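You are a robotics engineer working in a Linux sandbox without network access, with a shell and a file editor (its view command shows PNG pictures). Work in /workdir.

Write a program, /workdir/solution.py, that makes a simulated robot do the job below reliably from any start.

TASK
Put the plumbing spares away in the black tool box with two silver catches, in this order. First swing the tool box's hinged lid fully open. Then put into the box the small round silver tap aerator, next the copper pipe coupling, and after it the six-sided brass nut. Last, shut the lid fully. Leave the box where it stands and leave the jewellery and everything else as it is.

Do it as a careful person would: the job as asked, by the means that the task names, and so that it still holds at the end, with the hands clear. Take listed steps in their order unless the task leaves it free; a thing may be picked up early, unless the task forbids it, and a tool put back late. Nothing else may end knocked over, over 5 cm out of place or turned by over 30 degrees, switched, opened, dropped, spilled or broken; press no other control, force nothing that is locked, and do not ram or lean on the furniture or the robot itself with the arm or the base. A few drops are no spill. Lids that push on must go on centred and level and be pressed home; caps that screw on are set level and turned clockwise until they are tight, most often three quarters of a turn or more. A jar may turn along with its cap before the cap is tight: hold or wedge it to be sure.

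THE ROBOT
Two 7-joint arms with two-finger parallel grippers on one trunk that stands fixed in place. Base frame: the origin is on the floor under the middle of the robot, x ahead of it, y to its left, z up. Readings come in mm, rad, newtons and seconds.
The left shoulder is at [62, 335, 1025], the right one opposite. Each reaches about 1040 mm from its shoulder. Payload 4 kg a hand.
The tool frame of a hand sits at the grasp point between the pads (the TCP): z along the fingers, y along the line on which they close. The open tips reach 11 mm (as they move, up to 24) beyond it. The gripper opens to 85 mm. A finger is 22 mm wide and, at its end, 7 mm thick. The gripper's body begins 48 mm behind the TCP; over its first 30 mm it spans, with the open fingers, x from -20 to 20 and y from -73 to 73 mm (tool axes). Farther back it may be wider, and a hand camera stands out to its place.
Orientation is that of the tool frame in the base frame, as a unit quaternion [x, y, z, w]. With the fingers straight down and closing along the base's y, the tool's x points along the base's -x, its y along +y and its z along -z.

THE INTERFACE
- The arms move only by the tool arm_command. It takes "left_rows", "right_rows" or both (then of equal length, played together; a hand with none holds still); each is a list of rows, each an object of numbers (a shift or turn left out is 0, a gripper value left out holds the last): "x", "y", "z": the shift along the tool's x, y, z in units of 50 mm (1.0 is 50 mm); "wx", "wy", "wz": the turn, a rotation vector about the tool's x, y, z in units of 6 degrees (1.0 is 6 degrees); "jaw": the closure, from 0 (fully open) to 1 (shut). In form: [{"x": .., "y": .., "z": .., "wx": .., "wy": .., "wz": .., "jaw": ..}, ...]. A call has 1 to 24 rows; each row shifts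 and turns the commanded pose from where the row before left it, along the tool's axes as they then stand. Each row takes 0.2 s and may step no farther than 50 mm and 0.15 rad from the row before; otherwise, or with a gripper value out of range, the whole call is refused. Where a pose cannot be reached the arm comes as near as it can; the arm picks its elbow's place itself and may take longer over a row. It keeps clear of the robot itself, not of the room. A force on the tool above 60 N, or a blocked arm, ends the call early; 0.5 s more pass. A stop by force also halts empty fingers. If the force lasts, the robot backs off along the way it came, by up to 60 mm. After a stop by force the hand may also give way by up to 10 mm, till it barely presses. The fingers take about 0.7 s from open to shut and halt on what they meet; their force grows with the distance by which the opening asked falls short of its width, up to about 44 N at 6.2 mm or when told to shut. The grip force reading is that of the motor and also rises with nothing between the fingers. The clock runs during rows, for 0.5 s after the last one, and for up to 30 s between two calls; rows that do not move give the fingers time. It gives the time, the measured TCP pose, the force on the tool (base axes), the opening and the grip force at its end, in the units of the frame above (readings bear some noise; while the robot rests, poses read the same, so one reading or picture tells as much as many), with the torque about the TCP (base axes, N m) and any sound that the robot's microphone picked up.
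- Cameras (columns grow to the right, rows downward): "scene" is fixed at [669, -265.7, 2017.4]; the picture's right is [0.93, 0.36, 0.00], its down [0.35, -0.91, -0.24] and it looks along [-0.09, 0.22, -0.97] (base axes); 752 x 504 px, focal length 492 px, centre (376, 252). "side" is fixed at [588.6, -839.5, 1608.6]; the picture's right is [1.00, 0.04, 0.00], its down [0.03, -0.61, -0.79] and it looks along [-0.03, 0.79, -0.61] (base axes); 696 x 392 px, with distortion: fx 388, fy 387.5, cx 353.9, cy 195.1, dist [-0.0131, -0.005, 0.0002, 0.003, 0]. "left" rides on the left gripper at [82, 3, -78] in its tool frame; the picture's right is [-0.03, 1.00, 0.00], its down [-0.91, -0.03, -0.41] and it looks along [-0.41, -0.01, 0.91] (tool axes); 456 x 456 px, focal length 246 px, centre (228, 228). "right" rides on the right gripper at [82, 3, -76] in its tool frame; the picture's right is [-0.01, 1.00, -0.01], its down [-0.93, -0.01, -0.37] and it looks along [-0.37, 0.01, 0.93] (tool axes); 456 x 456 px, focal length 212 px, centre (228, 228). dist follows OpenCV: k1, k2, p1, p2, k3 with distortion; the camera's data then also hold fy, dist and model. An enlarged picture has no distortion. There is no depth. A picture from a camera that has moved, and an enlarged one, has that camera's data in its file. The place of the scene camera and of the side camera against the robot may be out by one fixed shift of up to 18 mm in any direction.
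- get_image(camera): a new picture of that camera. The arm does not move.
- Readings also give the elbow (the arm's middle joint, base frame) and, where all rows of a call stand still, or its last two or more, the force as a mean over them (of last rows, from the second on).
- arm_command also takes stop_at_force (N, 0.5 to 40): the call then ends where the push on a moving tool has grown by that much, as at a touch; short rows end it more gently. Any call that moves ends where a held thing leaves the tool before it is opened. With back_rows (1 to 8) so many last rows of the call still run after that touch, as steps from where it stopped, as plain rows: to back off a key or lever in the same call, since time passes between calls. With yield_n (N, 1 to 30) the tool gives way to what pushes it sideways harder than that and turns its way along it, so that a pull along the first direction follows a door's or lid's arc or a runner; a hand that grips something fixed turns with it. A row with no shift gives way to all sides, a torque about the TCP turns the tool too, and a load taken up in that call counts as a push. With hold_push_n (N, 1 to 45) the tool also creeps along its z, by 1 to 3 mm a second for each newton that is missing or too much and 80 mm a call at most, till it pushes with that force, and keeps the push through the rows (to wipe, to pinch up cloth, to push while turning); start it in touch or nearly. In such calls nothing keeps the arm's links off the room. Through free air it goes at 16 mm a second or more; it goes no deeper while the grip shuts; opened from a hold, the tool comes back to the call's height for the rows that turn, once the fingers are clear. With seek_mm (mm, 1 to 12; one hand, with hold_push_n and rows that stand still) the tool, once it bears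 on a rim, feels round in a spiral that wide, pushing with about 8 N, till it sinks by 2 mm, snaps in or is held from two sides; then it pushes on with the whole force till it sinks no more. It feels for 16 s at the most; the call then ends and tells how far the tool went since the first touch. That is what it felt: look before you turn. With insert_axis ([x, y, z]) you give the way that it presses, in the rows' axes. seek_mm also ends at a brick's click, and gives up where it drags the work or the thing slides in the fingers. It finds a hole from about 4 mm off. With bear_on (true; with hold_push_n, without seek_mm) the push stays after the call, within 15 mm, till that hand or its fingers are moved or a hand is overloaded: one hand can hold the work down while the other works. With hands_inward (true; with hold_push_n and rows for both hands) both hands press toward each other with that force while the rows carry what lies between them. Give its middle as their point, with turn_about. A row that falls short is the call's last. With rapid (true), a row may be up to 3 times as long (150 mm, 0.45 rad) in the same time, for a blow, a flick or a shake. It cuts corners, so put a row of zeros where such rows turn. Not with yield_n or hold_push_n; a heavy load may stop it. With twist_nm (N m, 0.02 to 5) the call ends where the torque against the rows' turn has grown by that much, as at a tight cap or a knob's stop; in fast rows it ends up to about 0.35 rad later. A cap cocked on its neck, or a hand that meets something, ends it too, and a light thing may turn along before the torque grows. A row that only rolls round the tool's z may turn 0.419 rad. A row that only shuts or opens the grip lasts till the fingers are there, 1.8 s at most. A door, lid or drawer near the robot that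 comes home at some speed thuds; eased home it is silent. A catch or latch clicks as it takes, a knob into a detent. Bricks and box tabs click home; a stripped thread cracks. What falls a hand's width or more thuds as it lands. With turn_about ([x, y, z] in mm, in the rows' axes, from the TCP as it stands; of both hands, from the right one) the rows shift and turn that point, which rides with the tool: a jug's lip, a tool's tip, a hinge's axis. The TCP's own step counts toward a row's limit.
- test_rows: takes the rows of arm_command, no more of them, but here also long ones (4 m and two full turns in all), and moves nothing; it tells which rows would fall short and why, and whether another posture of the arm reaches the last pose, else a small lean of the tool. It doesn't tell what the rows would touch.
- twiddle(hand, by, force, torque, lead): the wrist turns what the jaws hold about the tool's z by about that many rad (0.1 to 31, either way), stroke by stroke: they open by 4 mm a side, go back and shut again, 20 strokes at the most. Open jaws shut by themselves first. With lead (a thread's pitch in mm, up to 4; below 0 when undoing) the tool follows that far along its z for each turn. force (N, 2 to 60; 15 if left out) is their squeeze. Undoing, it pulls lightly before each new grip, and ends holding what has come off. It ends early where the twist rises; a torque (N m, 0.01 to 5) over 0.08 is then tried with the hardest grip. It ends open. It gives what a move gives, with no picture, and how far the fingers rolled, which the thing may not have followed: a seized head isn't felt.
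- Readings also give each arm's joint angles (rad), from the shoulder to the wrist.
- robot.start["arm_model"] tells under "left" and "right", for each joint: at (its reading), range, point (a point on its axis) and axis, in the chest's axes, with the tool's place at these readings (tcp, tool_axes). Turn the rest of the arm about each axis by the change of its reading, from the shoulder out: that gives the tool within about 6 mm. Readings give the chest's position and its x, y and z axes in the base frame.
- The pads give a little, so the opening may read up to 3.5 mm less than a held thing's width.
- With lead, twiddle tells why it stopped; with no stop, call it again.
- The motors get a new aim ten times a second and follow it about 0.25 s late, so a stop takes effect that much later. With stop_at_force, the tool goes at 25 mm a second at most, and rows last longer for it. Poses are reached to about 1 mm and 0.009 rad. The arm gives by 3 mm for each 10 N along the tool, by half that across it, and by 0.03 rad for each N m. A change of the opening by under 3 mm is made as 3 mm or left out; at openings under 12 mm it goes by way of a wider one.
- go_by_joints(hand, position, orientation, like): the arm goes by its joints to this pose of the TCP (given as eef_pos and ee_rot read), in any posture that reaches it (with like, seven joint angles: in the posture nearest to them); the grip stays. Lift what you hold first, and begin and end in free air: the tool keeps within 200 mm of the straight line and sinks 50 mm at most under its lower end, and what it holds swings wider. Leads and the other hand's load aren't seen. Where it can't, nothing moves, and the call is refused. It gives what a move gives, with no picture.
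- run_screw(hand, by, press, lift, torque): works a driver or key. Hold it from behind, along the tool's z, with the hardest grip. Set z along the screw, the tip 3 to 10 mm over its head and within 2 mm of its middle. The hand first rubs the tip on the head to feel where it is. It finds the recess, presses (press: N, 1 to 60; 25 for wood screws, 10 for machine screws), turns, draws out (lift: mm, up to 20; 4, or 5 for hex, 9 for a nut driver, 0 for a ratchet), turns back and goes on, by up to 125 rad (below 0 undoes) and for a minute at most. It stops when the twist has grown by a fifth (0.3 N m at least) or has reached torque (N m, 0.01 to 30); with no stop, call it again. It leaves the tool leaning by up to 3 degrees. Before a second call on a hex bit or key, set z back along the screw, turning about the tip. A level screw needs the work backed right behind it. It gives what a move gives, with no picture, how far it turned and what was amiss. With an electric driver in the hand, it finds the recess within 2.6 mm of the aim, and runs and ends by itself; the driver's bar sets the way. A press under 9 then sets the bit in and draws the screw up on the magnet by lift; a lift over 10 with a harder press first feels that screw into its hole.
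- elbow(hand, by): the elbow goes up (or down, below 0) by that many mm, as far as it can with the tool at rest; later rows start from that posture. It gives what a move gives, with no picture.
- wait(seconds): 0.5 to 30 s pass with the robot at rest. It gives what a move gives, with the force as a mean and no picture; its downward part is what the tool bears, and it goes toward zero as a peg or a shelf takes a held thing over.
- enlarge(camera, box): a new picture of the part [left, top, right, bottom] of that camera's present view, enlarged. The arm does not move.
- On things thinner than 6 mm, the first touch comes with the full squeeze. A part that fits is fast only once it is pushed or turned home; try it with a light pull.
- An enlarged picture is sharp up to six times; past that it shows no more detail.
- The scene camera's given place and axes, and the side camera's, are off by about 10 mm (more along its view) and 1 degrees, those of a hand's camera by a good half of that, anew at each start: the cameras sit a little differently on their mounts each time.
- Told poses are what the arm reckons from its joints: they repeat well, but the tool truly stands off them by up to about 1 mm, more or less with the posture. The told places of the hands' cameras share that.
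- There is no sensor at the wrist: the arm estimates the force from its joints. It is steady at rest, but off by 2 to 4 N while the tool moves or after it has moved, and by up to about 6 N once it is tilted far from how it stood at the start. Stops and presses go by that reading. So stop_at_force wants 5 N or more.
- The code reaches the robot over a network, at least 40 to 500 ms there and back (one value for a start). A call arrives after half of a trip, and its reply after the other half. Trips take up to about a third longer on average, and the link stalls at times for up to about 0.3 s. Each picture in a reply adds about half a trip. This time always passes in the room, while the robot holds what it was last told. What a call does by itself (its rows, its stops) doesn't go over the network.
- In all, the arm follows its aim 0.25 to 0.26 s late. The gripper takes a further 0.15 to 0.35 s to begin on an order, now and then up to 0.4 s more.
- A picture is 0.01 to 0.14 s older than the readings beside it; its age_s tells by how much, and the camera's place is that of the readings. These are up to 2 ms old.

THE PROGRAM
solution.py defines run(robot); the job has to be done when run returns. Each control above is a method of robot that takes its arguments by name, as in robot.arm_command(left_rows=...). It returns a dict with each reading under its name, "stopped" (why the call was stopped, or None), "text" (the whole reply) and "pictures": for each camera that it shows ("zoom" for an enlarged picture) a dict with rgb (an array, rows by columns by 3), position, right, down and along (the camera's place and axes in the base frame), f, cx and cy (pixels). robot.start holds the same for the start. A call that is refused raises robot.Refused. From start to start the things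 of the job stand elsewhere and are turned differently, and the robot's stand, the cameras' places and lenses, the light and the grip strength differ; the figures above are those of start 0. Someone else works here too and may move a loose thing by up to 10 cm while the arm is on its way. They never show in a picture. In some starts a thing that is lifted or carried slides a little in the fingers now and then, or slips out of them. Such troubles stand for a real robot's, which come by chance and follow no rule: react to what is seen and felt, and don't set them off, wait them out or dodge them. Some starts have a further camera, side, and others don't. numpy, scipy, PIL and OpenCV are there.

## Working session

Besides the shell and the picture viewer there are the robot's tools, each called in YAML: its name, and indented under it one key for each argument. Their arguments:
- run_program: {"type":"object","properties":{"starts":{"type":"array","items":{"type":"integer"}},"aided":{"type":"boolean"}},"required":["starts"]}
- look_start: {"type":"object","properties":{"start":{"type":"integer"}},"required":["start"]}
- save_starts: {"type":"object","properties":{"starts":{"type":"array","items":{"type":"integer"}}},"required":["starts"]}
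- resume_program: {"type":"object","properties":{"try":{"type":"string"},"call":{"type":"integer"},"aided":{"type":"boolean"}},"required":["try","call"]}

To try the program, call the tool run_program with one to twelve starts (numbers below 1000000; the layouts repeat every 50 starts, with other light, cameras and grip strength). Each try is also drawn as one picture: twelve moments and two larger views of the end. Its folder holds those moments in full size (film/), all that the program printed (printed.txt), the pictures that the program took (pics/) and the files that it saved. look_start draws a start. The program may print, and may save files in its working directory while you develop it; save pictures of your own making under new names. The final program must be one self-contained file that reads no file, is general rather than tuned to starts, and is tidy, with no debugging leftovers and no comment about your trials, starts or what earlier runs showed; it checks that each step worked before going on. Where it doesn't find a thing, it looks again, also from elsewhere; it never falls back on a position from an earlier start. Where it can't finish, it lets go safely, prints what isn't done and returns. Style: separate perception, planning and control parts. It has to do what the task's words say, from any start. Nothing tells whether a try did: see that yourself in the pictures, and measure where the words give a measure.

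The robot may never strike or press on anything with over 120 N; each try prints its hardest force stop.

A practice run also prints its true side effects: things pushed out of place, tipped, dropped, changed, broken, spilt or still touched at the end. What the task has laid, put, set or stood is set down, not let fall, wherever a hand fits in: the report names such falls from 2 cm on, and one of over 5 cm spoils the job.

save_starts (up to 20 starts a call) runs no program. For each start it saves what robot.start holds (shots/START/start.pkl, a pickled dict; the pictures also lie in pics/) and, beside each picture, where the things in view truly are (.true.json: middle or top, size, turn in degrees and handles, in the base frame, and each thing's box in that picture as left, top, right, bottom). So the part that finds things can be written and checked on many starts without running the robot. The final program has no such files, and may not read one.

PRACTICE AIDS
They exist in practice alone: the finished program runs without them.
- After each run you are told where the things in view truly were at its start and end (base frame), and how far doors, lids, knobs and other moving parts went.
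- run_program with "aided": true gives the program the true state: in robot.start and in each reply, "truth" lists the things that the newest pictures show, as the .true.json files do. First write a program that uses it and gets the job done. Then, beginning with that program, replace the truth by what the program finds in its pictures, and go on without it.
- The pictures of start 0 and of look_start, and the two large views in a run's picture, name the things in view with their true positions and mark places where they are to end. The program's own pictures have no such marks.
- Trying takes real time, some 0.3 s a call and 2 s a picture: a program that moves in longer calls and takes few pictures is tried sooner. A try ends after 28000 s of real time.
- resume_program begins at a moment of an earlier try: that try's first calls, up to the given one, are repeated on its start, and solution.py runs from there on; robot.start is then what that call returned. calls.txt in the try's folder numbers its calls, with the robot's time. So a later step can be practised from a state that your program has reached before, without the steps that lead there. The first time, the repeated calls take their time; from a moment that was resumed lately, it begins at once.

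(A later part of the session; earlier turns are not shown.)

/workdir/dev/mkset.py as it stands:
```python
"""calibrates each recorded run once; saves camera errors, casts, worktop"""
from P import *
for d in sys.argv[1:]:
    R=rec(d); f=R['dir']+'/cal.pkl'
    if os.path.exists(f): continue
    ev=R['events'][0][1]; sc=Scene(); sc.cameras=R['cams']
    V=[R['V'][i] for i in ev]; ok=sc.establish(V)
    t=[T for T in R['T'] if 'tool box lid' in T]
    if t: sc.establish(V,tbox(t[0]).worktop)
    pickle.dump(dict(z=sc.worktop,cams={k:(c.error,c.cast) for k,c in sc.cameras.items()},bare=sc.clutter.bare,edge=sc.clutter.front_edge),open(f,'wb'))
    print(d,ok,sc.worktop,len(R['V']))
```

run_program:
  starts: [332,315,357,326,329,323,339,310,320,300,353,324]
  aided: true

```text
start 332: the program ran to its end; ended at 442 s after 168 calls; force stops 0; side effects: none; picture: runs/048_start332/film.png
truly, at the start (base frame, mm): tool box lid middle [687.0, 192.0, 976.0], turned to -0.0 degrees (shut 0.0, open 105.0); scaled tap aerator middle [679.0, -174.0, 819.0], turned 156.0 degrees; copper coupling middle [764.0, -263.0, 819.0], turned -92.0 degrees; brass union nut middle [571.0, -98.0, 816.0], turned -131.0 degrees
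truly, at the end (base frame, mm): tool box lid middle [676.0, 203.0, 976.0], turned to -0.0 degrees (shut 0.0, open 105.0); scaled tap aerator middle [634.0, 122.0, 823.0], turned -169.0 degrees; copper coupling middle [704.0, 190.0, 823.0], turned -52.0 degrees; brass union nut middle [634.0, 188.0, 820.0], turned -49.0 degrees
truly, parts that move: tool box lid turns from 0 (shut) to 105 (open) degrees: -0 at the start, -0 to 105 on the way, -0 at the end; wax warmer dial turns from 0 (shut) to 100 (open) degrees: 0 at the start, 0 to 0 on the way, 0 at the end; weekly pill box Monday lid turns from 0 (shut) to 110 (open) degrees: -0 at the start, -0 to -0 on the way, -0 at the end; weekly pill box Tuesday lid turns from 0 (shut) to 110 (open) degrees: -0 at the start, -0 to -0 on the way, -0 at the end; UV steriliser door turns from 0 (shut) to 105 (open) degrees: 0 at the start, 0 to 0 on the way, 0 at the end; weekly pill box Wednesday lid turns from 0 (shut) to 110 (open) degrees: -0 at the start, -0 to -0 on the way, -0 at the end; weekly pill box Wednesday lid turns from 0 (shut) to 110 (open) degrees: -0 at the start, -0 to -0 on the way, -0 at the end; weekly pill box Sunday lid turns from 0 (shut) to 110 (open) degrees: 14.7 at the start, 14.7 to 14.7 on the way, 14.7 at the end
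SEARCH tap aerator [ 678.5 -174.5]
box err [-3.2  1.3 -0.1] 0.7 lid 0/2.2 moved 18
The spares are in the tool box and its lid is shut.

start 315: the program ran to its end; ended at 618 s after 200 calls; force stops 0; side effects: none; picture: runs/048_start315/film.png
truly, at the start (base frame, mm): tool box lid middle [714.0, 102.0, 982.0], turned to -0.0 degrees (shut 0.0, open 105.0); scaled tap aerator middle [760.0, -156.0, 826.0], turned -131.0 degrees; copper coupling middle [632.0, -224.0, 825.0], turned 82.0 degrees; brass union nut middle [812.0, -260.0, 822.0], turned -129.0 degrees
truly, at the end (base frame, mm): tool box lid middle [719.0, 97.0, 983.0], turned to -0.0 degrees (shut 0.0, open 105.0); scaled tap aerator middle [742.0, 112.0, 830.0], turned -179.0 degrees; copper coupling middle [794.0, -34.0, 829.0], turned 35.0 degrees; brass union nut middle [747.0, 46.0, 826.0], turned -126.0 degrees
truly, parts that move: tool box lid turns from 0 (shut) to 105 (open) degrees: -0 at the start, -0 to 105 on the way, -0 at the end; wax warmer dial turns from 0 (shut) to 100 (open) degrees: 0 at the start, 0 to 0 on the way, 0 at the end; ultrasonic cleaner start button slides from 0 (shut) to 2 (open) mm: -0 at the start, -0 to -0 on the way, -0 at the end; weekly pill box Monday lid turns from 0 (shut) to 110 (open) degrees: -0 at the start, -0 to -0 on the way, -0 at the end; weekly pill box Tuesday lid turns from 0 (shut) to 110 (open) degrees: -0 at the start, -0 to -0 on the way, -0 at the end; weekly pill box Wednesday lid turns from 0 (shut) to 110 (open) degrees: -0 at the start, -0 to -0 on the way, -0 at the end; weekly pill box Thursday lid turns from 0 (shut) to 110 (open) degrees: -0 at the start, -0 to -0 on the way, -0 at the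 end; weekly pill box Thursday lid turns from 0 (shut) to 110 (open) degrees: 19.8 at the start, 19.8 to 19.8 on the way, 19.8 at the end
ASIDE tap aerator
carry tap aerator left 17 36  25 45 11
ASIDE copper coupling
carry copper coupling left 31 60 plumb 41 61 11
ASIDE brass nut
carry brass nut left 19 36 plumb 27 47 11
The spares are in the tool box and its lid is shut.

start 357: the program ran to its end; ended at 477 s after 163 calls; force stops 0; side effects: none; picture: runs/048_start357/film.png
truly, at the start (base frame, mm): tool box lid middle [621.0, 361.0, 984.0], turned to -0.0 degrees (shut 0.0, open 105.0); scaled tap aerator middle [589.0, 66.0, 827.0], turned -79.0 degrees; copper coupling middle [698.0, 160.0, 826.0], turned -26.0 degrees; brass union nut middle [773.0, -58.0, 823.0], turned 12.0 degrees; weekly pill box Monday lid middle [631.0, -373.0, 839.0], turned to -0.0 degrees (shut 0.0, open 110.0); weekly pill box Tuesday lid middle [628.0, -399.0, 839.0], turned to -0.0 degrees (shut 0.0, open 110.0); weekly pill box Wednesday lid middle [625.0, -425.0, 839.0], turned to -0.0 degrees (shut 0.0, open 110.0); weekly pill box Thursday lid middle [623.0, -451.0, 845.0], turned to 18.9 degrees (shut 0.0, open 110.0); weekly pill box Friday lid middle [618.0, -476.0, 839.0], turned to -0.0 degrees (shut 0.0, open 110.0); weekly pill box Saturday lid middle [617.0, -502.0, 846.0], turned to 20.6 degrees (shut 0.0, open 110.0); weekly pill box Sunday lid middle [670.0, -315.0, 846.0], turned to 19.9 degrees (shut 0.0, open 110.0); weekly pill box middle [623.0, -451.0, 827.0], turned -97.0 degrees; weekly pill box Friday lid middle [657.0, -265.0, 839.0], turned to -0.0 degrees (shut 0.0, open 110.0); weekly pill box Saturday lid middle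 [663.0, -290.0, 839.0], turned to -0.0 degrees (shut 0.0, open 110.0); weekly pill box Wednesday lid middle [647.0, -214.0, 844.0], turned to 15.4 degrees (shut 0.0, open 110.0); weekly pill box Thursday lid middle [651.0, -240.0, 839.0], turned to -0.0 degrees (shut 0.0, open 110.0)
truly, at the end (base frame, mm): tool box lid middle [623.0, 369.0, 984.0], turned to -0.0 degrees (shut 0.0, open 105.0); scaled tap aerator middle [620.0, 370.0, 831.0], turned -45.0 degrees; copper coupling middle [531.0, 368.0, 830.0], turned -28.0 degrees; brass union nut middle [742.0, 373.0, 827.0], turned 46.0 degrees
truly, parts that move: tool box lid turns from 0 (shut) to 105 (open) degrees: -0 at the start, -0 to 105 on the way, -0 at the end; weekly pill box Monday lid turns from 0 (shut) to 110 (open) degrees: -0 at the start, -0 to -0 on the way, -0 at the end; weekly pill box Tuesday lid turns from 0 (shut) to 110 (open) degrees: -0 at the start, -0 to -0 on the way, -0 at the end; weekly pill box Wednesday lid turns from 0 (shut) to 110 (open) degrees: -0 at the start, -0 to -0 on the way, -0 at the end; weekly pill box Thursday lid turns from 0 (shut) to 110 (open) degrees: 18.9 at the start, 18.9 to 18.9 on the way, 18.9 at the end; weekly pill box Friday lid turns from 0 (shut) to 110 (open) degrees: -0 at the start, -0 to -0 on the way, -0 at the end; weekly pill box Saturday lid turns from 0 (shut) to 110 (open) degrees: 20.6 at the start, 20.6 to 20.6 on the way, 20.6 at the end; weekly pill box Sunday lid turns from 0 (shut) to 110 (open) degrees: 19.9 at the start, -0 to 19.9 on the way, 19.9 at the end
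ASIDE copper coupling
no travel shut left [ 588.  106. 1011.]
The spares are in the tool box and its lid is shut.

start 326: the program ran to its end; ended at 474 s after 181 calls; force stops 0; side effects: none; picture: runs/048_start326/film.png
truly, at the start (base frame, mm): tool box lid middle [603.0, 154.0, 985.0], turned to -0.0 degrees (shut 0.0, open 105.0); scaled tap aerator middle [475.0, -314.0, 829.0], turned 135.0 degrees; copper coupling middle [617.0, -173.0, 828.0], turned -8.0 degrees; brass union nut middle [829.0, 49.0, 825.0], turned 147.0 degrees
truly, at the end (base frame, mm): tool box lid middle [608.0, 151.0, 986.0], turned to -0.0 degrees (shut 0.0, open 105.0); scaled tap aerator middle [603.0, 54.0, 833.0], turned -162.0 degrees; copper coupling middle [625.0, 95.0, 832.0], turned -23.0 degrees; brass union nut middle [597.0, 180.0, 829.0], turned 133.0 degrees
truly, parts that move: tool box lid turns from 0 (shut) to 105 (open) degrees: -0 at the start, -0 to 105 on the way, -0 at the end; weekly pill box Friday lid turns from 0 (shut) to 110 (open) degrees: 15.6 at the start, -0 to 15.6 on the way, -0 at the end; weekly pill box Thursday lid turns from 0 (shut) to 110 (open) degrees: -0 at the start, -0 to -0 on the way, -0 at the end; weekly pill box Wednesday lid turns from 0 (shut) to 110 (open) degrees: -0 at the start, -0 to -0 on the way, -0 at the end; weekly pill box Saturday lid turns from 0 (shut) to 110 (open) degrees: -0 at the start, -0 to -0 on the way, -0 at the end; weekly pill box Monday lid turns from 0 (shut) to 110 (open) degrees: 18.3 at the start, 14.2 to 18.3 on the way, 14.2 at the end; weekly pill box Tuesday lid turns from 0 (shut) to 110 (open) degrees: -0 at the start, -0 to -0 on the way, -0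 at the end; weekly pill box Sunday lid turns from 0 (shut) to 110 (open) degrees: -0 at the start, -0 to -0 on the way, -0 at the end
ASIDE brass nut
carry brass nut left 25 54  27 38 11
take False 38.6
SEARCH brass nut [828.19  47.  ]
STOP open 158 ['stopped in row 1 (left hand): the held thing left the tool; ']
no travel tap aerator left [ 475. -279.  917.]
ASIDE tap aerator
no travel copper coupling right [ 652.   70. 1013.]
no travel copper coupling right [ 652.   70. 1013.]
no travel copper coupling right [ 614.   90. 1013.]
The spares are in the tool box and its lid is shut.

start 329: the program ran to its end; ended at 395 s after 166 calls; force stops 0; side effects: none; picture: runs/048_start329/film.png
truly, at the start (base frame, mm): tool box lid middle [710.0, 134.0, 983.0], turned to -0.0 degrees (shut 0.0, open 105.0); scaled tap aerator middle [726.0, -181.0, 827.0], turned 77.0 degrees; copper coupling middle [596.0, -296.0, 826.0], turned -144.0 degrees; brass union nut middle [888.0, -35.0, 823.0], turned -85.0 degrees
truly, at the end (base frame, mm): tool box lid middle [903.0, 128.0, 1033.0], turned to 105.0 degrees (shut 0.0, open 105.0); scaled tap aerator middle [726.0, 44.0, 831.0], turned 92.0 degrees; tool box top [729.0, 134.0, 821.0], turned -92.0 degrees; copper coupling middle [727.0, 134.0, 830.0], turned -116.0 degrees; brass union nut middle [888.0, -35.0, 823.0], turned -85.0 degrees
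truly, parts that move: tool box lid turns from 0 (shut) to 105 (open) degrees: -0 at the start, -0 to 105 on the way, 105 at the end; wax warmer dial turns from 0 (shut) to 100 (open) degrees: 0 at the start, 0 to 0 on the way, 0 at the end; weekly pill box Monday lid turns from 0 (shut) to 110 (open) degrees: 13.8 at the start, 13.8 to 13.8 on the way, 13.8 at the end; weekly pill box Monday lid turns from 0 (shut) to 110 (open) degrees: 20.8 at the start, 20.8 to 20.8 on the way, 20.8 at the end; weekly pill box Saturday lid turns from 0 (shut) to 110 (open) degrees: 16.5 at the start, 16.5 to 16.5 on the way, 16.5 at the end; weekly pill box Friday lid turns from 0 (shut) to 110 (open) degrees: -0 at the start, -0 to -0 on the way, -0 at the end; weekly pill box Thursday lid turns from 0 (shut) to 110 (open) degrees: -0 at the start, -0 to -0 on the way, -0 at the end; weekly pill box Wednesday lid turns from 0 (shut) to 110 (open) degrees: -0 at the start, -0 to -0 on the way, -0 at the end
ASIDE brass nut
carry brass nut right 62 66  29 40 11
take False 39.5
SEARCH brass nut [889.02 -36.11]
ASIDE brass nut
carry brass nut right 77 66  28 39 11
take False 38.8
SEARCH brass nut [888.78 -36.93]
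ASIDE brass nut
carry brass nut right 54 60  28 39 11
take False 39.1
SEARCH brass nut [888.95 -35.48]
ASIDE brass nut
carry brass nut right 64 66  28 39 11
take False 39.1
SEARCH brass nut [888.42 -35.41]
STOP open 248 ['stopped in row 6 (right hand): the held thing left the tool;']
ASIDE brass nut
Stopped: no hand can get at the brass nut. Not done: put the brass nut into the box; shut the lid.

start 323: the program ran to its end; ended at 394 s after 154 calls; force stops 0; side effects: none; picture: runs/048_start323/film.png
truly, at the start (base frame, mm): tool box lid middle [624.0, 173.0, 986.0], turned to -0.0 degrees (shut 0.0, open 105.0); scaled tap aerator middle [566.0, -249.0, 829.0], turned 14.0 degrees; copper coupling middle [709.0, -235.0, 828.0], turned 61.0 degrees; brass union nut middle [752.0, -101.0, 825.0], turned -57.0 degrees
truly, at the end (base frame, mm): tool box lid middle [616.0, 183.0, 986.0], turned to -0.0 degrees (shut 0.0, open 105.0); scaled tap aerator middle [614.0, 183.0, 833.0], turned 43.0 degrees; copper coupling middle [565.0, 74.0, 832.0], turned 84.0 degrees; brass union nut middle [664.0, 222.0, 829.0], turned -9.0 degrees
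truly, parts that move: tool box lid turns from 0 (shut) to 105 (open) degrees: -0 at the start, -0 to 105 on the way, -0 at the end; weekly pill box Saturday lid turns from 0 (shut) to 110 (open) degrees: 14.1 at the start, -0 to 14.1 on the way, -0 at the end; weekly pill box Sunday lid turns from 0 (shut) to 110 (open) degrees: 18.6 at the start, 18.6 to 20.5 on the way, 20.5 at the end; weekly pill box Friday lid turns from 0 (shut) to 110 (open) degrees: -0 at the start, -0 to -0 on the way, -0 at the end; wax warmer dial turns from 0 (shut) to 100 (open) degrees: 0 at the start, 0 to 0 on the way, 0 at the end; heated roller set switch slides from 0 (shut) to 12 (open) mm: -0 at the start, -0 to -0 on the way, -0 at the end; weekly pill box Monday lid turns from 0 (shut) to 110 (open) degrees: -0 at the start, -0 to 20.2 on the way, -0 at the end; UV steriliser door turns from 0 (shut) to 105 (open) degrees: 0 at the start, 0 to 0 on the way, 0 at the end
carry copper coupling right 17 0  18 38 11
The spares are in the tool box and its lid is shut.

start 339: the program ran to its end; ended at 478 s after 167 calls; force stops 0; side effects: none; picture: runs/048_start339/film.png
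truly, at the start (base frame, mm): tool box lid middle [678.0, 12.0, 974.0], turned to -0.0 degrees (shut 0.0, open 105.0); scaled tap aerator middle [524.0, -450.0, 817.0], turned -10.0 degrees; copper coupling middle [540.0, -230.0, 816.0], turned 138.0 degrees; brass union nut middle [594.0, -330.0, 813.0], turned 26.0 degrees
truly, at the end (base frame, mm): tool box lid middle [681.0, 20.0, 974.0], turned to -0.0 degrees (shut 0.0, open 105.0); scaled tap aerator middle [587.0, 19.0, 821.0], turned 37.0 degrees; copper coupling middle [680.0, 21.0, 820.0], turned -151.0 degrees; brass union nut middle [768.0, 23.0, 817.0], turned 33.0 degrees
truly, parts that move: tool box lid turns from 0 (shut) to 105 (open) degrees: -0 at the start, -0 to 105 on the way, -0 at the end; wax warmer dial turns from 0 (shut) to 100 (open) degrees: 0 at the start, 0 to 0 on the way, 0 at the end; ultrasonic cleaner start button slides from 0 (shut) to 2 (open) mm: -0 at the start, -0 to -0 on the way, -0 at the end; weekly pill box Friday lid turns from 0 (shut) to 110 (open) degrees: 18.7 at the start, 18.7 to 18.7 on the way, 18.7 at the end; weekly pill box Wednesday lid turns from 0 (shut) to 110 (open) degrees: -0 at the start, -0 to -0 on the way, -0 at the end; weekly pill box Thursday lid turns from 0 (shut) to 110 (open) degrees: -0 at the start, -0 to -0 on the way, -0 at the end; weekly pill box Tuesday lid turns from 0 (shut) to 110 (open) degrees: -0 at the start, -0 to -0 on the way, -0 at the end; weekly pill box Saturday lid turns from 0 (shut) to 110 (open) degrees: 14.9 at the start, 14.9 to 14.9 on the way, 14.9 at the end
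no travel copper coupling right [ 567. -254.  905.]
ASIDE copper coupling
no travel copper coupling right [ 554. -242.  909.]
no travel brass nut right [ 734.   12. 1005.]
no travel brass nut right [ 763.   14. 1005.]
box err [-3.7 -0.3  0.5] -0.1 lid 0/2.4 moved 8
The spares are in the tool box and its lid is shut.

start 310: the program ran to its end; ended at 488 s after 158 calls; force stops 0; side effects: none; picture: runs/048_start310/film.png
truly, at the start (base frame, mm): tool box lid middle [682.0, 195.0, 976.0], turned to -0.0 degrees (shut 0.0, open 105.0); scaled tap aerator middle [716.0, -56.0, 819.0], turned 157.0 degrees; copper coupling middle [588.0, -35.0, 819.0], turned 39.0 degrees; brass union nut middle [810.0, -275.0, 816.0], turned 106.0 degrees
truly, at the end (base frame, mm): tool box lid middle [686.0, 202.0, 976.0], turned to -0.0 degrees (shut 0.0, open 105.0); scaled tap aerator middle [687.0, 203.0, 823.0], turned 160.0 degrees; copper coupling middle [625.0, 201.0, 823.0], turned 26.0 degrees; brass union nut middle [596.0, 258.0, 820.0], turned 108.0 degrees
truly, parts that move: tool box lid turns from 0 (shut) to 105 (open) degrees: -0 at the start, -0 to 105 on the way, -0 at the end; weekly pill box Wednesday lid turns from 0 (shut) to 110 (open) degrees: 19.7 at the start, 16.5 to 19.7 on the way, 19.7 at the end; weekly pill box Friday lid turns from 0 (shut) to 110 (open) degrees: -0 at the start, -0 to -0 on the way, -0 at the end; wax warmer dial turns from 0 (shut) to 100 (open) degrees: 0 at the start, 0 to 0 on the way, 0 at the end; weekly pill box Monday lid turns from 0 (shut) to 110 (open) degrees: 13.8 at the start, -0 to 13.8 on the way, -0 at the end; UV steriliser door turns from 0 (shut) to 105 (open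) degrees: 0 at the start, 0 to 0 on the way, 0 at the end; weekly pill box Tuesday lid turns from 0 (shut) to 110 (open) degrees: -0 at the start, -0 to 18.3 on the way, 18.3 at the end; weekly pill box Tuesday lid turns from 0 (shut) to 110 (open) degrees: 18.3 at the start, 18.3 to 18.3 on the way, 18.3 at the end
no travel brass nut right [ 567.  203. 1007.]
box err [-3.1 -0.9 -0.3] 0.0 lid 0/2.3 moved 8
The spares are in the tool box and its lid is shut.

start 320: the program ran to its end; ended at 431 s after 151 calls; force stops 0; side effects: none; picture: runs/048_start320/film.png
truly, at the start (base frame, mm): tool box lid middle [748.0, 190.0, 984.0], turned to -0.0 degrees (shut 0.0, open 105.0); scaled tap aerator middle [643.0, -417.0, 827.0], turned -146.0 degrees; copper coupling middle [698.0, -78.0, 827.0], turned -100.0 degrees; brass union nut middle [876.0, -63.0, 824.0], turned -113.0 degrees
truly, at the end (base frame, mm): tool box lid middle [754.0, 197.0, 984.0], turned to -0.0 degrees (shut 0.0, open 105.0); scaled tap aerator middle [845.0, 191.0, 831.0], turned -113.0 degrees; copper coupling middle [666.0, 261.0, 831.0], turned -139.0 degrees; brass union nut middle [724.0, 230.0, 828.0], turned -133.0 degrees
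truly, parts that move: tool box lid turns from 0 (shut) to 105 (open) degrees: -0 at the start, -0 to 105 on the way, -0 at the end; wax warmer dial turns from 0 (shut) to 100 (open) degrees: 0 at the start, 0 to 0 on the way, 0 at the end; weekly pill box Monday lid turns from 0 (shut) to 110 (open) degrees: -0 at the start, -0 to -0 on the way, -0 at the end; weekly pill box Tuesday lid turns from 0 (shut) to 110 (open) degrees: 20 at the start, 20 to 20 on the way, 20 at the end; weekly pill box Thursday lid turns from 0 (shut) to 110 (open) degrees: -0 at the start, -0 to -0 on the way, -0 at the end; weekly pill box Friday lid turns from 0 (shut) to 110 (open) degrees: -0 at the start, -0 to -0 on the way, -0 at the end; weekly pill box Tuesday lid turns from 0 (shut) to 110 (open) degrees: -0 at the start, -0 to -0 on the way, -0 at the end; weekly pill box Wednesday lid turns from 0 (shut) to 110 (open) degrees: -0 at the start, -0 to -0 on the way, -0 at the end
STOP open 117 ['stopped in row 2 (left hand): the held thing left the tool; ']
carry tap aerator left 16 48 plumb 25 45 11
The spares are in the tool box and its lid is shut.

start 300: the program ran to its end; ended at 490 s after 197 calls; force stops 0; side effects: none; picture: runs/048_start300/film.png
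truly, at the start (base frame, mm): tool box lid middle [782.0, 195.0, 979.0], turned to -0.0 degrees (shut 0.0, open 105.0); scaled tap aerator middle [710.0, -377.0, 822.0], turned 83.0 degrees; copper coupling middle [663.0, -232.0, 821.0], turned 115.0 degrees; brass union nut middle [637.0, -38.0, 818.0], turned -108.0 degrees
truly, at the end (base frame, mm): tool box lid middle [783.0, 193.0, 979.0], turned to -0.0 degrees (shut 0.0, open 105.0); scaled tap aerator middle [780.0, 194.0, 826.0], turned -152.0 degrees; copper coupling middle [722.0, 184.0, 825.0], turned -142.0 degrees; brass union nut middle [684.0, 233.0, 822.0], turned -80.0 degrees
truly, parts that move: tool box lid turns from 0 (shut) to 105 (open) degrees: -0 at the start, -0 to 105 on the way, -0 at the end; wax warmer dial turns from 0 (shut) to 100 (open) degrees: 0 at the start, 0 to 0 on the way, 0 at the end; weekly pill box Monday lid turns from 0 (shut) to 110 (open) degrees: 16.4 at the start, -0 to 16.4 on the way, 16.4 at the end; weekly pill box Tuesday lid turns from 0 (shut) to 110 (open) degrees: -0 at the start, -0 to -0 on the way, -0 at the end; weekly pill box Wednesday lid turns from 0 (shut) to 110 (open) degrees: -0 at the start, -0 to -0 on the way, -0 at the end; weekly pill box Thursday lid turns from 0 (shut) to 110 (open) degrees: -0 at the start, -0 to -0 on the way, -0 at the end; weekly pill box Friday lid turns from 0 (shut) to 110 (open) degrees: 18.9 at the start, 18.9 to 18.9 on the way, 18.9 at the end; weekly pill box Sunday lid turns from 0 (shut) to 110 (open) degrees: 18.6 at the start, 18.6 to 18.6 on the way, 18.6 at the end
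pry False (-0.0, array([ 1. , -0.1,  0. ]))
STOP tap aerator 260 ['heard: thud', 'stopped in row 4 (right hand): the held thing left the tool;']
SEARCH tap aerator [ 694.4 -368. ]
The spares are in the tool box and its lid is shut.

start 353: the program ran to its end; ended at 452 s after 180 calls; force stops 0; side effects: none; picture: runs/048_start353/film.png
truly, at the start (base frame, mm): tool box lid middle [692.0, 238.0, 973.0], turned to -0.0 degrees (shut 0.0, open 105.0); scaled tap aerator middle [607.0, -274.0, 816.0], turned -117.0 degrees; copper coupling middle [823.0, -120.0, 815.0], turned 153.0 degrees; brass union nut middle [895.0, 32.0, 813.0], turned 101.0 degrees
truly, at the end (base frame, mm): tool box lid middle [700.0, 239.0, 973.0], turned to -0.0 degrees (shut 0.0, open 105.0); scaled tap aerator middle [737.0, 190.0, 820.0], turned -44.0 degrees; copper coupling middle [726.0, 272.0, 819.0], turned 145.0 degrees; brass union nut middle [715.0, 121.0, 817.0], turned 100.0 degrees
truly, parts that move: tool box lid turns from 0 (shut) to 105 (open) degrees: -0 at the start, -0 to 105 on the way, -0 at the end; wax warmer dial turns from 0 (shut) to 100 (open) degrees: 0 at the start, 0 to 0 on the way, 0 at the end; heated roller set switch slides from 0 (shut) to 12 (open) mm: -0 at the start, -0 to -0 on the way, -0 at the end; weekly pill box Monday lid turns from 0 (shut) to 110 (open) degrees: 14.6 at the start, -0 to 14.6 on the way, 14.6 at the end; weekly pill box Tuesday lid turns from 0 (shut) to 110 (open) degrees: -0 at the start, -0 to 21.4 on the way, -0 at the end; weekly pill box Wednesday lid turns from 0 (shut) to 110 (open) degrees: -0 at the start, -0 to -0 on the way, -0 at the end; weekly pill box Thursday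 lid turns from 0 (shut) to 110 (open) degrees: -0 at the start, -0 to -0 on the way, -0 at the end; weekly pill box Thursday lid turns from 0 (shut) to 110 (open) degrees: -0 at the start, -0 to -0 on the way, -0 at the end
ASIDE copper coupling
ASIDE brass nut
carry brass nut right 20 60  28 48 11
no travel brass nut left [649. -87. 908.]
The spares are in the tool box and its lid is shut.

start 324: the program ran to its end; ended at 400 s after 151 calls; force stops 0; side effects: none; picture: runs/048_start324/film.png
truly, at the start (base frame, mm): tool box lid middle [575.0, 330.0, 986.0], turned to -0.0 degrees (shut 0.0, open 105.0); scaled tap aerator middle [679.0, -74.0, 829.0], turned 178.0 degrees; copper coupling middle [827.0, 26.0, 829.0], turned 22.0 degrees; brass union nut middle [569.0, -51.0, 826.0], turned -48.0 degrees; weekly pill box Wednesday lid middle [702.0, -269.0, 847.0], turned to 15.7 degrees (shut 0.0, open 110.0); weekly pill box Monday lid middle [697.0, -429.0, 847.0], turned to 16.3 degrees (shut 0.0, open 110.0); weekly pill box Tuesday lid middle [694.0, -245.0, 841.0], turned to -0.0 degrees (shut 0.0, open 110.0); weekly pill box Thursday lid middle [710.0, -294.0, 848.0], turned to 19.7 degrees (shut 0.0, open 110.0); weekly pill box Monday lid middle [687.0, -220.0, 841.0], turned to -0.0 degrees (shut 0.0, open 110.0); weekly pill box Tuesday lid middle [694.0, -455.0, 841.0], turned to -0.0 degrees (shut 0.0, open 110.0); weekly pill box Friday lid middle [715.0, -320.0, 841.0], turned to -0.0 degrees (shut 0.0, open 110.0)
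truly, at the end (base frame, mm): tool box lid middle [580.0, 333.0, 986.0], turned to -0.0 degrees (shut 0.0, open 105.0); scaled tap aerator middle [583.0, 275.0, 833.0], turned -155.0 degrees; copper coupling middle [578.0, 362.0, 833.0], turned 84.0 degrees; brass union nut middle [575.0, 455.0, 830.0], turned -79.0 degrees
truly, parts that move: tool box lid turns from 0 (shut) to 105 (open) degrees: -0 at the start, -0 to 105 on the way, -0 at the end; weekly pill box Wednesday lid turns from 0 (shut) to 110 (open) degrees: 15.7 at the start, -0 to 15.7 on the way, -0 at the end; weekly pill box Monday lid turns from 0 (shut) to 110 (open) degrees: 16.3 at the start, 16.3 to 16.3 on the way, 16.3 at the end; weekly pill box Tuesday lid turns from 0 (shut) to 110 (open) degrees: -0 at the start, -0 to -0 on the way, -0 at the end; weekly pill box Thursday lid turns from 0 (shut) to 110 (open) degrees: 19.7 at the start, -0 to 19.7 on the way, 19.7 at the end; weekly pill box Monday lid turns from 0 (shut) to 110 (open) degrees: -0 at the start, -0 to -0 on the way, -0 at the end; weekly pill box Tuesday lid turns from 0 (shut) to 110 (open) degrees: -0 at the start, -0 to -0 on the way, -0 at the end; weekly pill box Friday lid turns from 0 (shut) to 110 (open) degrees: -0 at the start, -0 to -0 on the way, -0 at the end
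no travel shut left [ 434.   95. 1204.]
The spares are in the tool box and its lid is shut.
```

```bash
cd /workdir/runs/048_start329 && grep -n -A14 'carry brass' detail.txt | cut -c1-210 | head -75
```

```text
39:carry brass nut right 62 66  29 40 11
40-cand  nut [11] [('0.85', [1.0, -1.1], '29x27')] 5.5
41-  t113 l [ 349  638 1250] f[-1  2  0] w85.1 r [868 -86 858] f[-2  0 -1] w39.5 stopped in row 8 (right hand): the force on the tool changed by as much as was asked; the commanded 
42-  t114 l [ 349  638 1250] f[-1  2  0] w85.1 r [ 856 -109  871] f[-2  0  0] w39.5
43-take False 39.5
44-SEARCH brass nut [889.02 -36.11]
45-  t116 l [ 349  638 1250] f[-2  3  0] w85.1 r [ 781 -158  969] f[-1 -1 -2] w39.5
46-  t118 l [ 349  638 1250] f[-2  3  0] w85.1 r [ 781 -158  969] f[-1 -1 -2] w84.7
47-  t121 l [ 349  638 1251] f[-2  2  1] w85.1 r [ 758  -80 1084] f[0 1 0] w84.7
48-cand  nut [13, 14] [('2.80', [2.2, -0.9], '27x25')] 5.5
49-ASIDE brass nut
50-  t126 l [ 349  638 1250] f[-2  1  1] w85.1 r [ 790 -149  952] f[-2  0 -1] w84.7
51-  t129 l [ 349  638 1251] f[-2  2  1] w85.1 r [ 764  -78 1064] f[-1  0 -1] w84.7
52-  t138 l [ 349  638 1250] f[-2  2  1] w85.1 r [ 764  -78 1065] f[0 0 0] w38.8
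53-  t141 l [ 349  638 1250] f[-2  1  1] w85.1 r [ 854 -113  870] f[-3  0 -2] w38.8
54:carry brass nut right 77 66  28 39 11
55-cand  nut [17] [('0.85', [0.8, -1.9], '26x25')] 5.5
56-  t145 l [ 349  638 1250] f[-2  2  1] w85.1 r [872 -72 848] f[-3  1  0] w38.8 stopped in row 13 (right hand): the force on the tool changed by as much as was asked; the commanded
57-  t146 l [ 349  638 1250] f[-2  1  1] w85.1 r [ 852 -115  870] f[ 0  2 -2] w38.8
58-take False 38.8
59-SEARCH brass nut [888.78 -36.93]
60-  t148 l [ 349  638 1250] f[0 1 1] w85.1 r [ 782 -158  970] f[ 0  0 -2] w38.8
61-  t150 l [ 349  638 1250] f[-1  1  1] w85.1 r [ 781 -158  970] f[ 0  0 -2] w85.1
62-  t153 l [ 349  638 1251] f[0 0 1] w85.1 r [ 758  -80 1083] f[-1  2 -1] w85.1
63-cand  nut [19, 20] [('2.82', [1.9, -1.1], '28x26')] 5.5
64-ASIDE brass nut
65-  t159 l [ 349  638 1250] f[0 0 0] w85.1 r [ 790 -149  951] f[-1  0 -1] w85.1
66-  t162 l [ 349  638 1251] f[-1  0  0] w85.1 r [ 764  -78 1065] f[0 0 0] w85.1
67-  t170 l [ 349  638 1250] f[0 0 0] w85.1 r [ 764  -78 1065] f[0 0 0] w39.1
68-  t174 l [ 349  638 1250] f[0 0 0] w85.1 r [ 859 -105  878] f[ 0 -2  0] w39.1
69:carry brass nut right 54 60  28 39 11
70-cand  nut [23] [('1.00', [0.9, -0.5], '27x26')] 5.5
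71-  t177 l [ 349  638 1250] f[-1  0  0] w85.1 r [872 -74 859] f[ 0  0 -2] w39.1 stopped in row 11 (right hand): the force on the tool changed by as much as was asked; the commanded
72-  t178 l [ 349  638 1250] f[-1  0  1] w85.1 r [ 859 -105  879] f[-2  1  0] w39.1
73-take False 39.1
74-SEARCH brass nut [888.95 -35.48]
75-  t180 l [ 349  638 1250] f[0 1 0] w85.1 r [ 781 -158  970] f[ 0  1 -3] w39.1
76-  t182 l [ 349  638 1250] f[0 1 0] w85.1 r [ 781 -158  969] f[ 0  1 -2] w85.1
77-  t185 l [ 349  638 1251] f[-1  1  0] w85.1 r [ 758  -78 1083] f[-1  1 -1] w85.1
78-cand  nut [25, 26] [('2.97', [2.2, -0.8], '27x26')] 5.5
79-ASIDE brass nut
80-  t191 l [ 349  638 1251] f[-1  1  1] w85.1 r [ 790 -150  953] f[0 2 0] w85.1
81-  t194 l [ 349  638 1251] f[-1  1  1] w85.1 r [ 763  -77 1065] f[ 0 -1  0] w85.1
82-  t203 l [ 349  638 1250] f[-1  1  1] w85.1 r [ 763  -77 1064] f[ 0 -1  0] w39.1
83-  t206 l [ 349  638 1250] f[-1  2  1] w85.1 r [ 861 -111  870] f[-1  1  0] w39.1
84:carry brass nut right 64 66  28 39 11
85-cand  nut [29] [('0.89', [0.4, -0.4], '27x25')] 5.5
86-  t209 l [ 349  638 1250] f[-1  2  0] w85.1 r [872 -76 853] f[-2 -1 -2] w39.1 stopped in row 10 (right hand): the force on the tool changed by as much as was asked; the commanded
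87-  t211 l [ 349  638 1250] f[-1  2  0] w85.1 r [ 859 -111  871] f[-3  1  0] w39.1
88-take False 39.1
89-SEARCH brass nut [888.42 -35.41]
90-  t213 l [ 349  638 1250] f[-1  3  0] w85.1 r [ 781 -156  969] f[ 0  1 -1] w39.1
91-  t215 l [ 349  638 1250] f[-1  3  0] w85.1 r [ 781 -156  969] f[ 0  1 -1] w85.1
92-  t217 l [ 349  638 1251] f[-2  2  0] w85.1 r [ 757  -79 1083] f[-1 -1 -1] w85.1
93-cand  nut [31, 32] [('2.74', [1.8, -1.3], '26x26')] 5.5
94-  t222 l [ 349  638 1250] f[-2  2  0] w0.0 r [ 757  -79 1083] f[-1 -1 -1] w0.0
95-  t226 l [657 391 978] f[-2  1  2] w0.0 r [ 757  -79 1083] f[ 3  0 -1] w0.0
96-  t230 l [657 391 978] f[-1  1  2] w0.0 r [ 632 -117  979] f[-2 -1  0] w0.0
97-  t232 l [657 391 978] f[-1  1  2] w16.0 r [ 632 -117  979] f[-2 -1  0] w16.0
98-  t234 l [656 368 949] f[-1  0  3] w16.0 r [633 -94 948] f[-2 -3  1] w16.0
```

View /workdir/runs/048_start329/film.png

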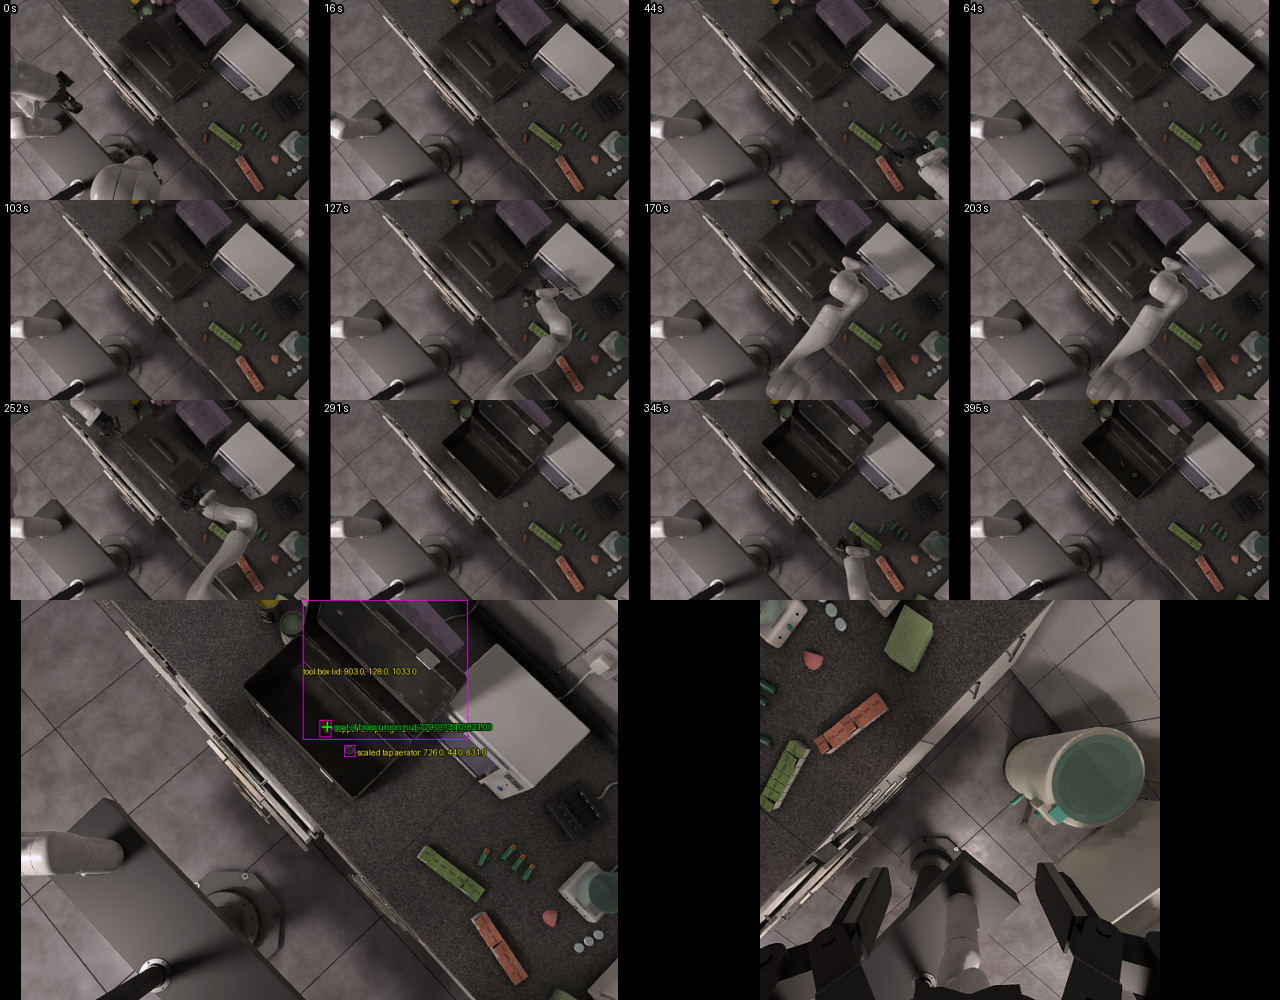

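```bash
cd /workdir/dev && export OMP_NUM_THREADS=1 OPENBLAS_NUM_THREADS=1 && python3 mkset.py 048_start329 048_start326 048_start339 && cat ../src/c3_worktop.py | sed -n 1,150p
```

```text
048_start329 True 816.9990049244868 43
048_start326 True 819.00402761682 33
048_start339 True 807.001030839113 29
# ----------------------------------------------------------------------------
# Perception: what stands on the worktop
# ----------------------------------------------------------------------------


def tints(rgb):
    """Brightness, red against green and blue against green, all as logarithms."""
    logs = np.log(rgb + 8)
    return np.dstack([np.log(rgb.mean(axis=2) + 8), logs[..., 0] - logs[..., 1], logs[..., 2] - logs[..., 1]])


def shadow(blocks, eye, grid, z):
    """The cells of a grid at height z that the blocks hide from the eye."""
    hidden = np.zeros(grid.shape, np.uint8)
    for b in blocks:
        rays = b.corners() - eye
        cells = grid.index(eye[:2] + rays[:, :2] * (z - eye[2]) / np.minimum(rays[:, 2:], -10))
        cv2.fillConvexPoly(hidden, cv2.convexHull(cells[:, ::-1].round().astype(np.int32)), 1)
    return hidden > 0


def without_lines(grain):
    """The grain where it has no direction of its own, since straight edges agree between views by chance."""
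    di, dj = np.gradient(grain)
    ii, jj, ij = blur(di * di, 3), blur(dj * dj, 3), blur(di * dj, 3)
    return grain * (np.hypot(ii - jj, 2 * ij) < 0.62 * (ii + jj))


def large_patches(mask, cells):
    _, labels, sizes, _ = cv2.connectedComponentsWithStats(mask.astype(np.uint8))
    return mask & (sizes[:, cv2.CC_STAT_AREA] > cells)[labels]


class Clutter:
    """How high things may stand on each cell of the worktop: every sight line to its bare grain passes above them."""

    GRID = Speckle.GRID
    LEVELS = np.array([5, 14, 24, 36, 55, 85, 115, 145, 180, 215], np.float32)

    def __init__(self, z):
        self.z, self.speckles, self.front_edge = z, [], None
        self.heights = np.full(self.GRID.shape, self.LEVELS[-1])
        self.bare = np.zeros(self.GRID.shape, bool)

    def add(self, views, blocks):
        """Takes in new views, in which the blocks stand on the worktop."""
        for view in views:
            new = Speckle(view, self.z)
            new.seen &= ~shadow(blocks, view.pose.p, self.GRID, self.z)
            new.grain = without_lines(new.grain) * new.seen
            new.agreement = np.zeros(self.GRID.shape, np.float32)
            for old in self.speckles:
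                agreement = blur(new.grain * old.grain, 4.5)
                new.agreement = np.maximum(new.agreement, agreement)
                old.agreement = np.maximum(old.agreement, agreement)
            self.speckles.append(new)
        for speckle in self.speckles:
            bare = self._bare(speckle)
            self.bare |= bare
            self._carve(bare, speckle.view.pose.p)
        columns = self.bare.any(axis=0)
        slope, offset = stats.siegelslopes(self.bare.argmax(axis=0)[columns][::4], np.flatnonzero(columns)[::4])
        self.front_edge = self.GRID.low[0] + self.GRID.step * (offset + slope * np.arange(len(columns)))
        self.heights[self.GRID.xy[..., 0] < self.front_edge + 30] = 0

    def _bare(self, speckle):
        view = speckle.view
        tint = tints(blur(view.warp(self.GRID.at(self.z), view.rgb)[0], 1.0))
        sure = large_patches(shrink(speckle.seen & (speckle.agreement > 0.3), 3), 300)
        if not sure.any():
            return sure
        usual = np.median(tint[sure], axis=0)
        if sure.sum() > view.camera.cast_weight:
            view.camera.cast, view.camera.cast_weight = usual * [0, 1, 1], sure.sum()
        grey = speckle.seen & (tint[..., 0] < usual[0] + 0.9) & (np.abs(tint - usual)[..., 1:].max(axis=2) < 0.17)
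        sure = large_patches(sure & shrink(grey, 2), 300)
        cover = cv2.blur(sure.astype(np.float32), (31, 31))[..., None] + 1e-6
        off = tint - cv2.blur(tint * sure[..., None], (31, 31)) / cover
        plain = grey & (off[..., 0] < 0.4) & (off[..., 0] > -1.0) & (np.abs(off[..., 1:]).max(axis=2) < 0.12)
        for _ in range(7):
            sure = grow(sure, 2) & plain
        return sure

    def _carve(self, bare, eye):
        i, j = self.GRID.index(eye[:2])
        for height in self.LEVELS[:-1][self.LEVELS[:-1] < eye[2] - self.z - 60]:
            k = 1 - height / (eye[2] - self.z)
            toward_eye = np.array([[k, 0, j * (1 - k)], [0, k, i * (1 - k)]])
            passed = cv2.warpAffine(bare.astype(np.float32), toward_eye, bare.shape[::-1])
            self.heights[passed > 0.5] = np.minimum(self.heights[passed > 0.5], height)

    def bare_share(self, xy):
        """How much bare worktop has been seen around a place."""
        ring = np.array([xy + heading(a)[:2] * r for a in np.arange(0, 6.28, 0.3) for r in (26, 34)])
        return self.bare[self.GRID.cells(ring)].mean()

    def inland(self, place):
        """How far a place lies behind the worktop's front edge."""
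        return place[0] - self.front_edge[self.GRID.cells(place[:2])[1]]

    def brink(self, place):
        """From 0 to 1, how easily a thing that falls at this place rolls off the worktop."""
        return ramp(self.inland(place), 160, 0)

    def leave_out(self, blocks):
        """Forgets what stands on the ground plans of these blocks, which are known by themselves."""
        self.heights[shadow(blocks, UP * 1e7, self.GRID, self.z)] = 0

    def relief(self):
        """The clutter as an obstacle. Narrow things count as low."""
        heights = self.heights.copy()
        standing = heights > self.LEVELS[0]
        for breadth, tallest in ((8, 0), (24, 24), (50, 55)):
            narrow = ~grow(shrink(standing, breadth / 2 / self.GRID.step), breadth * 0.75 / self.GRID.step)
            heights[narrow] = np.minimum(heights[narrow], tallest)
        return Relief(self.GRID, self.z, self.LEVELS, heights)


class Relief:
    """An obstacle made of upright columns."""

    def __init__(self, grid, z, levels, heights):
        def depth(mask):
            return cv2.distanceTransform(mask.astype(np.uint8), cv2.DIST_L2, 5).clip(0, 1000) * grid.step

        self.grid, self.tops, self.heights = grid, z + levels[1:], heights
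        self.gaps = np.dstack([depth(heights <= level) - depth(heights > level) for level in levels[:-1]])

    def distance(self, points):
        beside, above = self.gaps[self.grid.cells(points[:, :2])], points[:, 2:] - self.tops
        return np.where(np.minimum(beside, above) > 0, np.hypot(beside, above), np.maximum(beside, above)).min(axis=1)


# ----------------------------------------------------------------------------
# Perception: the spares
# ----------------------------------------------------------------------------


class Sighting(namedtuple("Sighting", "xy floor yaw length width score eye")):
    """A thing seen from `eye` to lie at the height `floor`, and how much it looks like the spare that was sought."""

    @property
    def is_round(self):
        return self.width > 0.72 * self.length

    def lies_like(self, other):
        aligned = self.is_round or angle_between(self.yaw, other.yaw, math.pi) < rad(12)
        return aligned and norm(self.xy - other.xy) < 10
```

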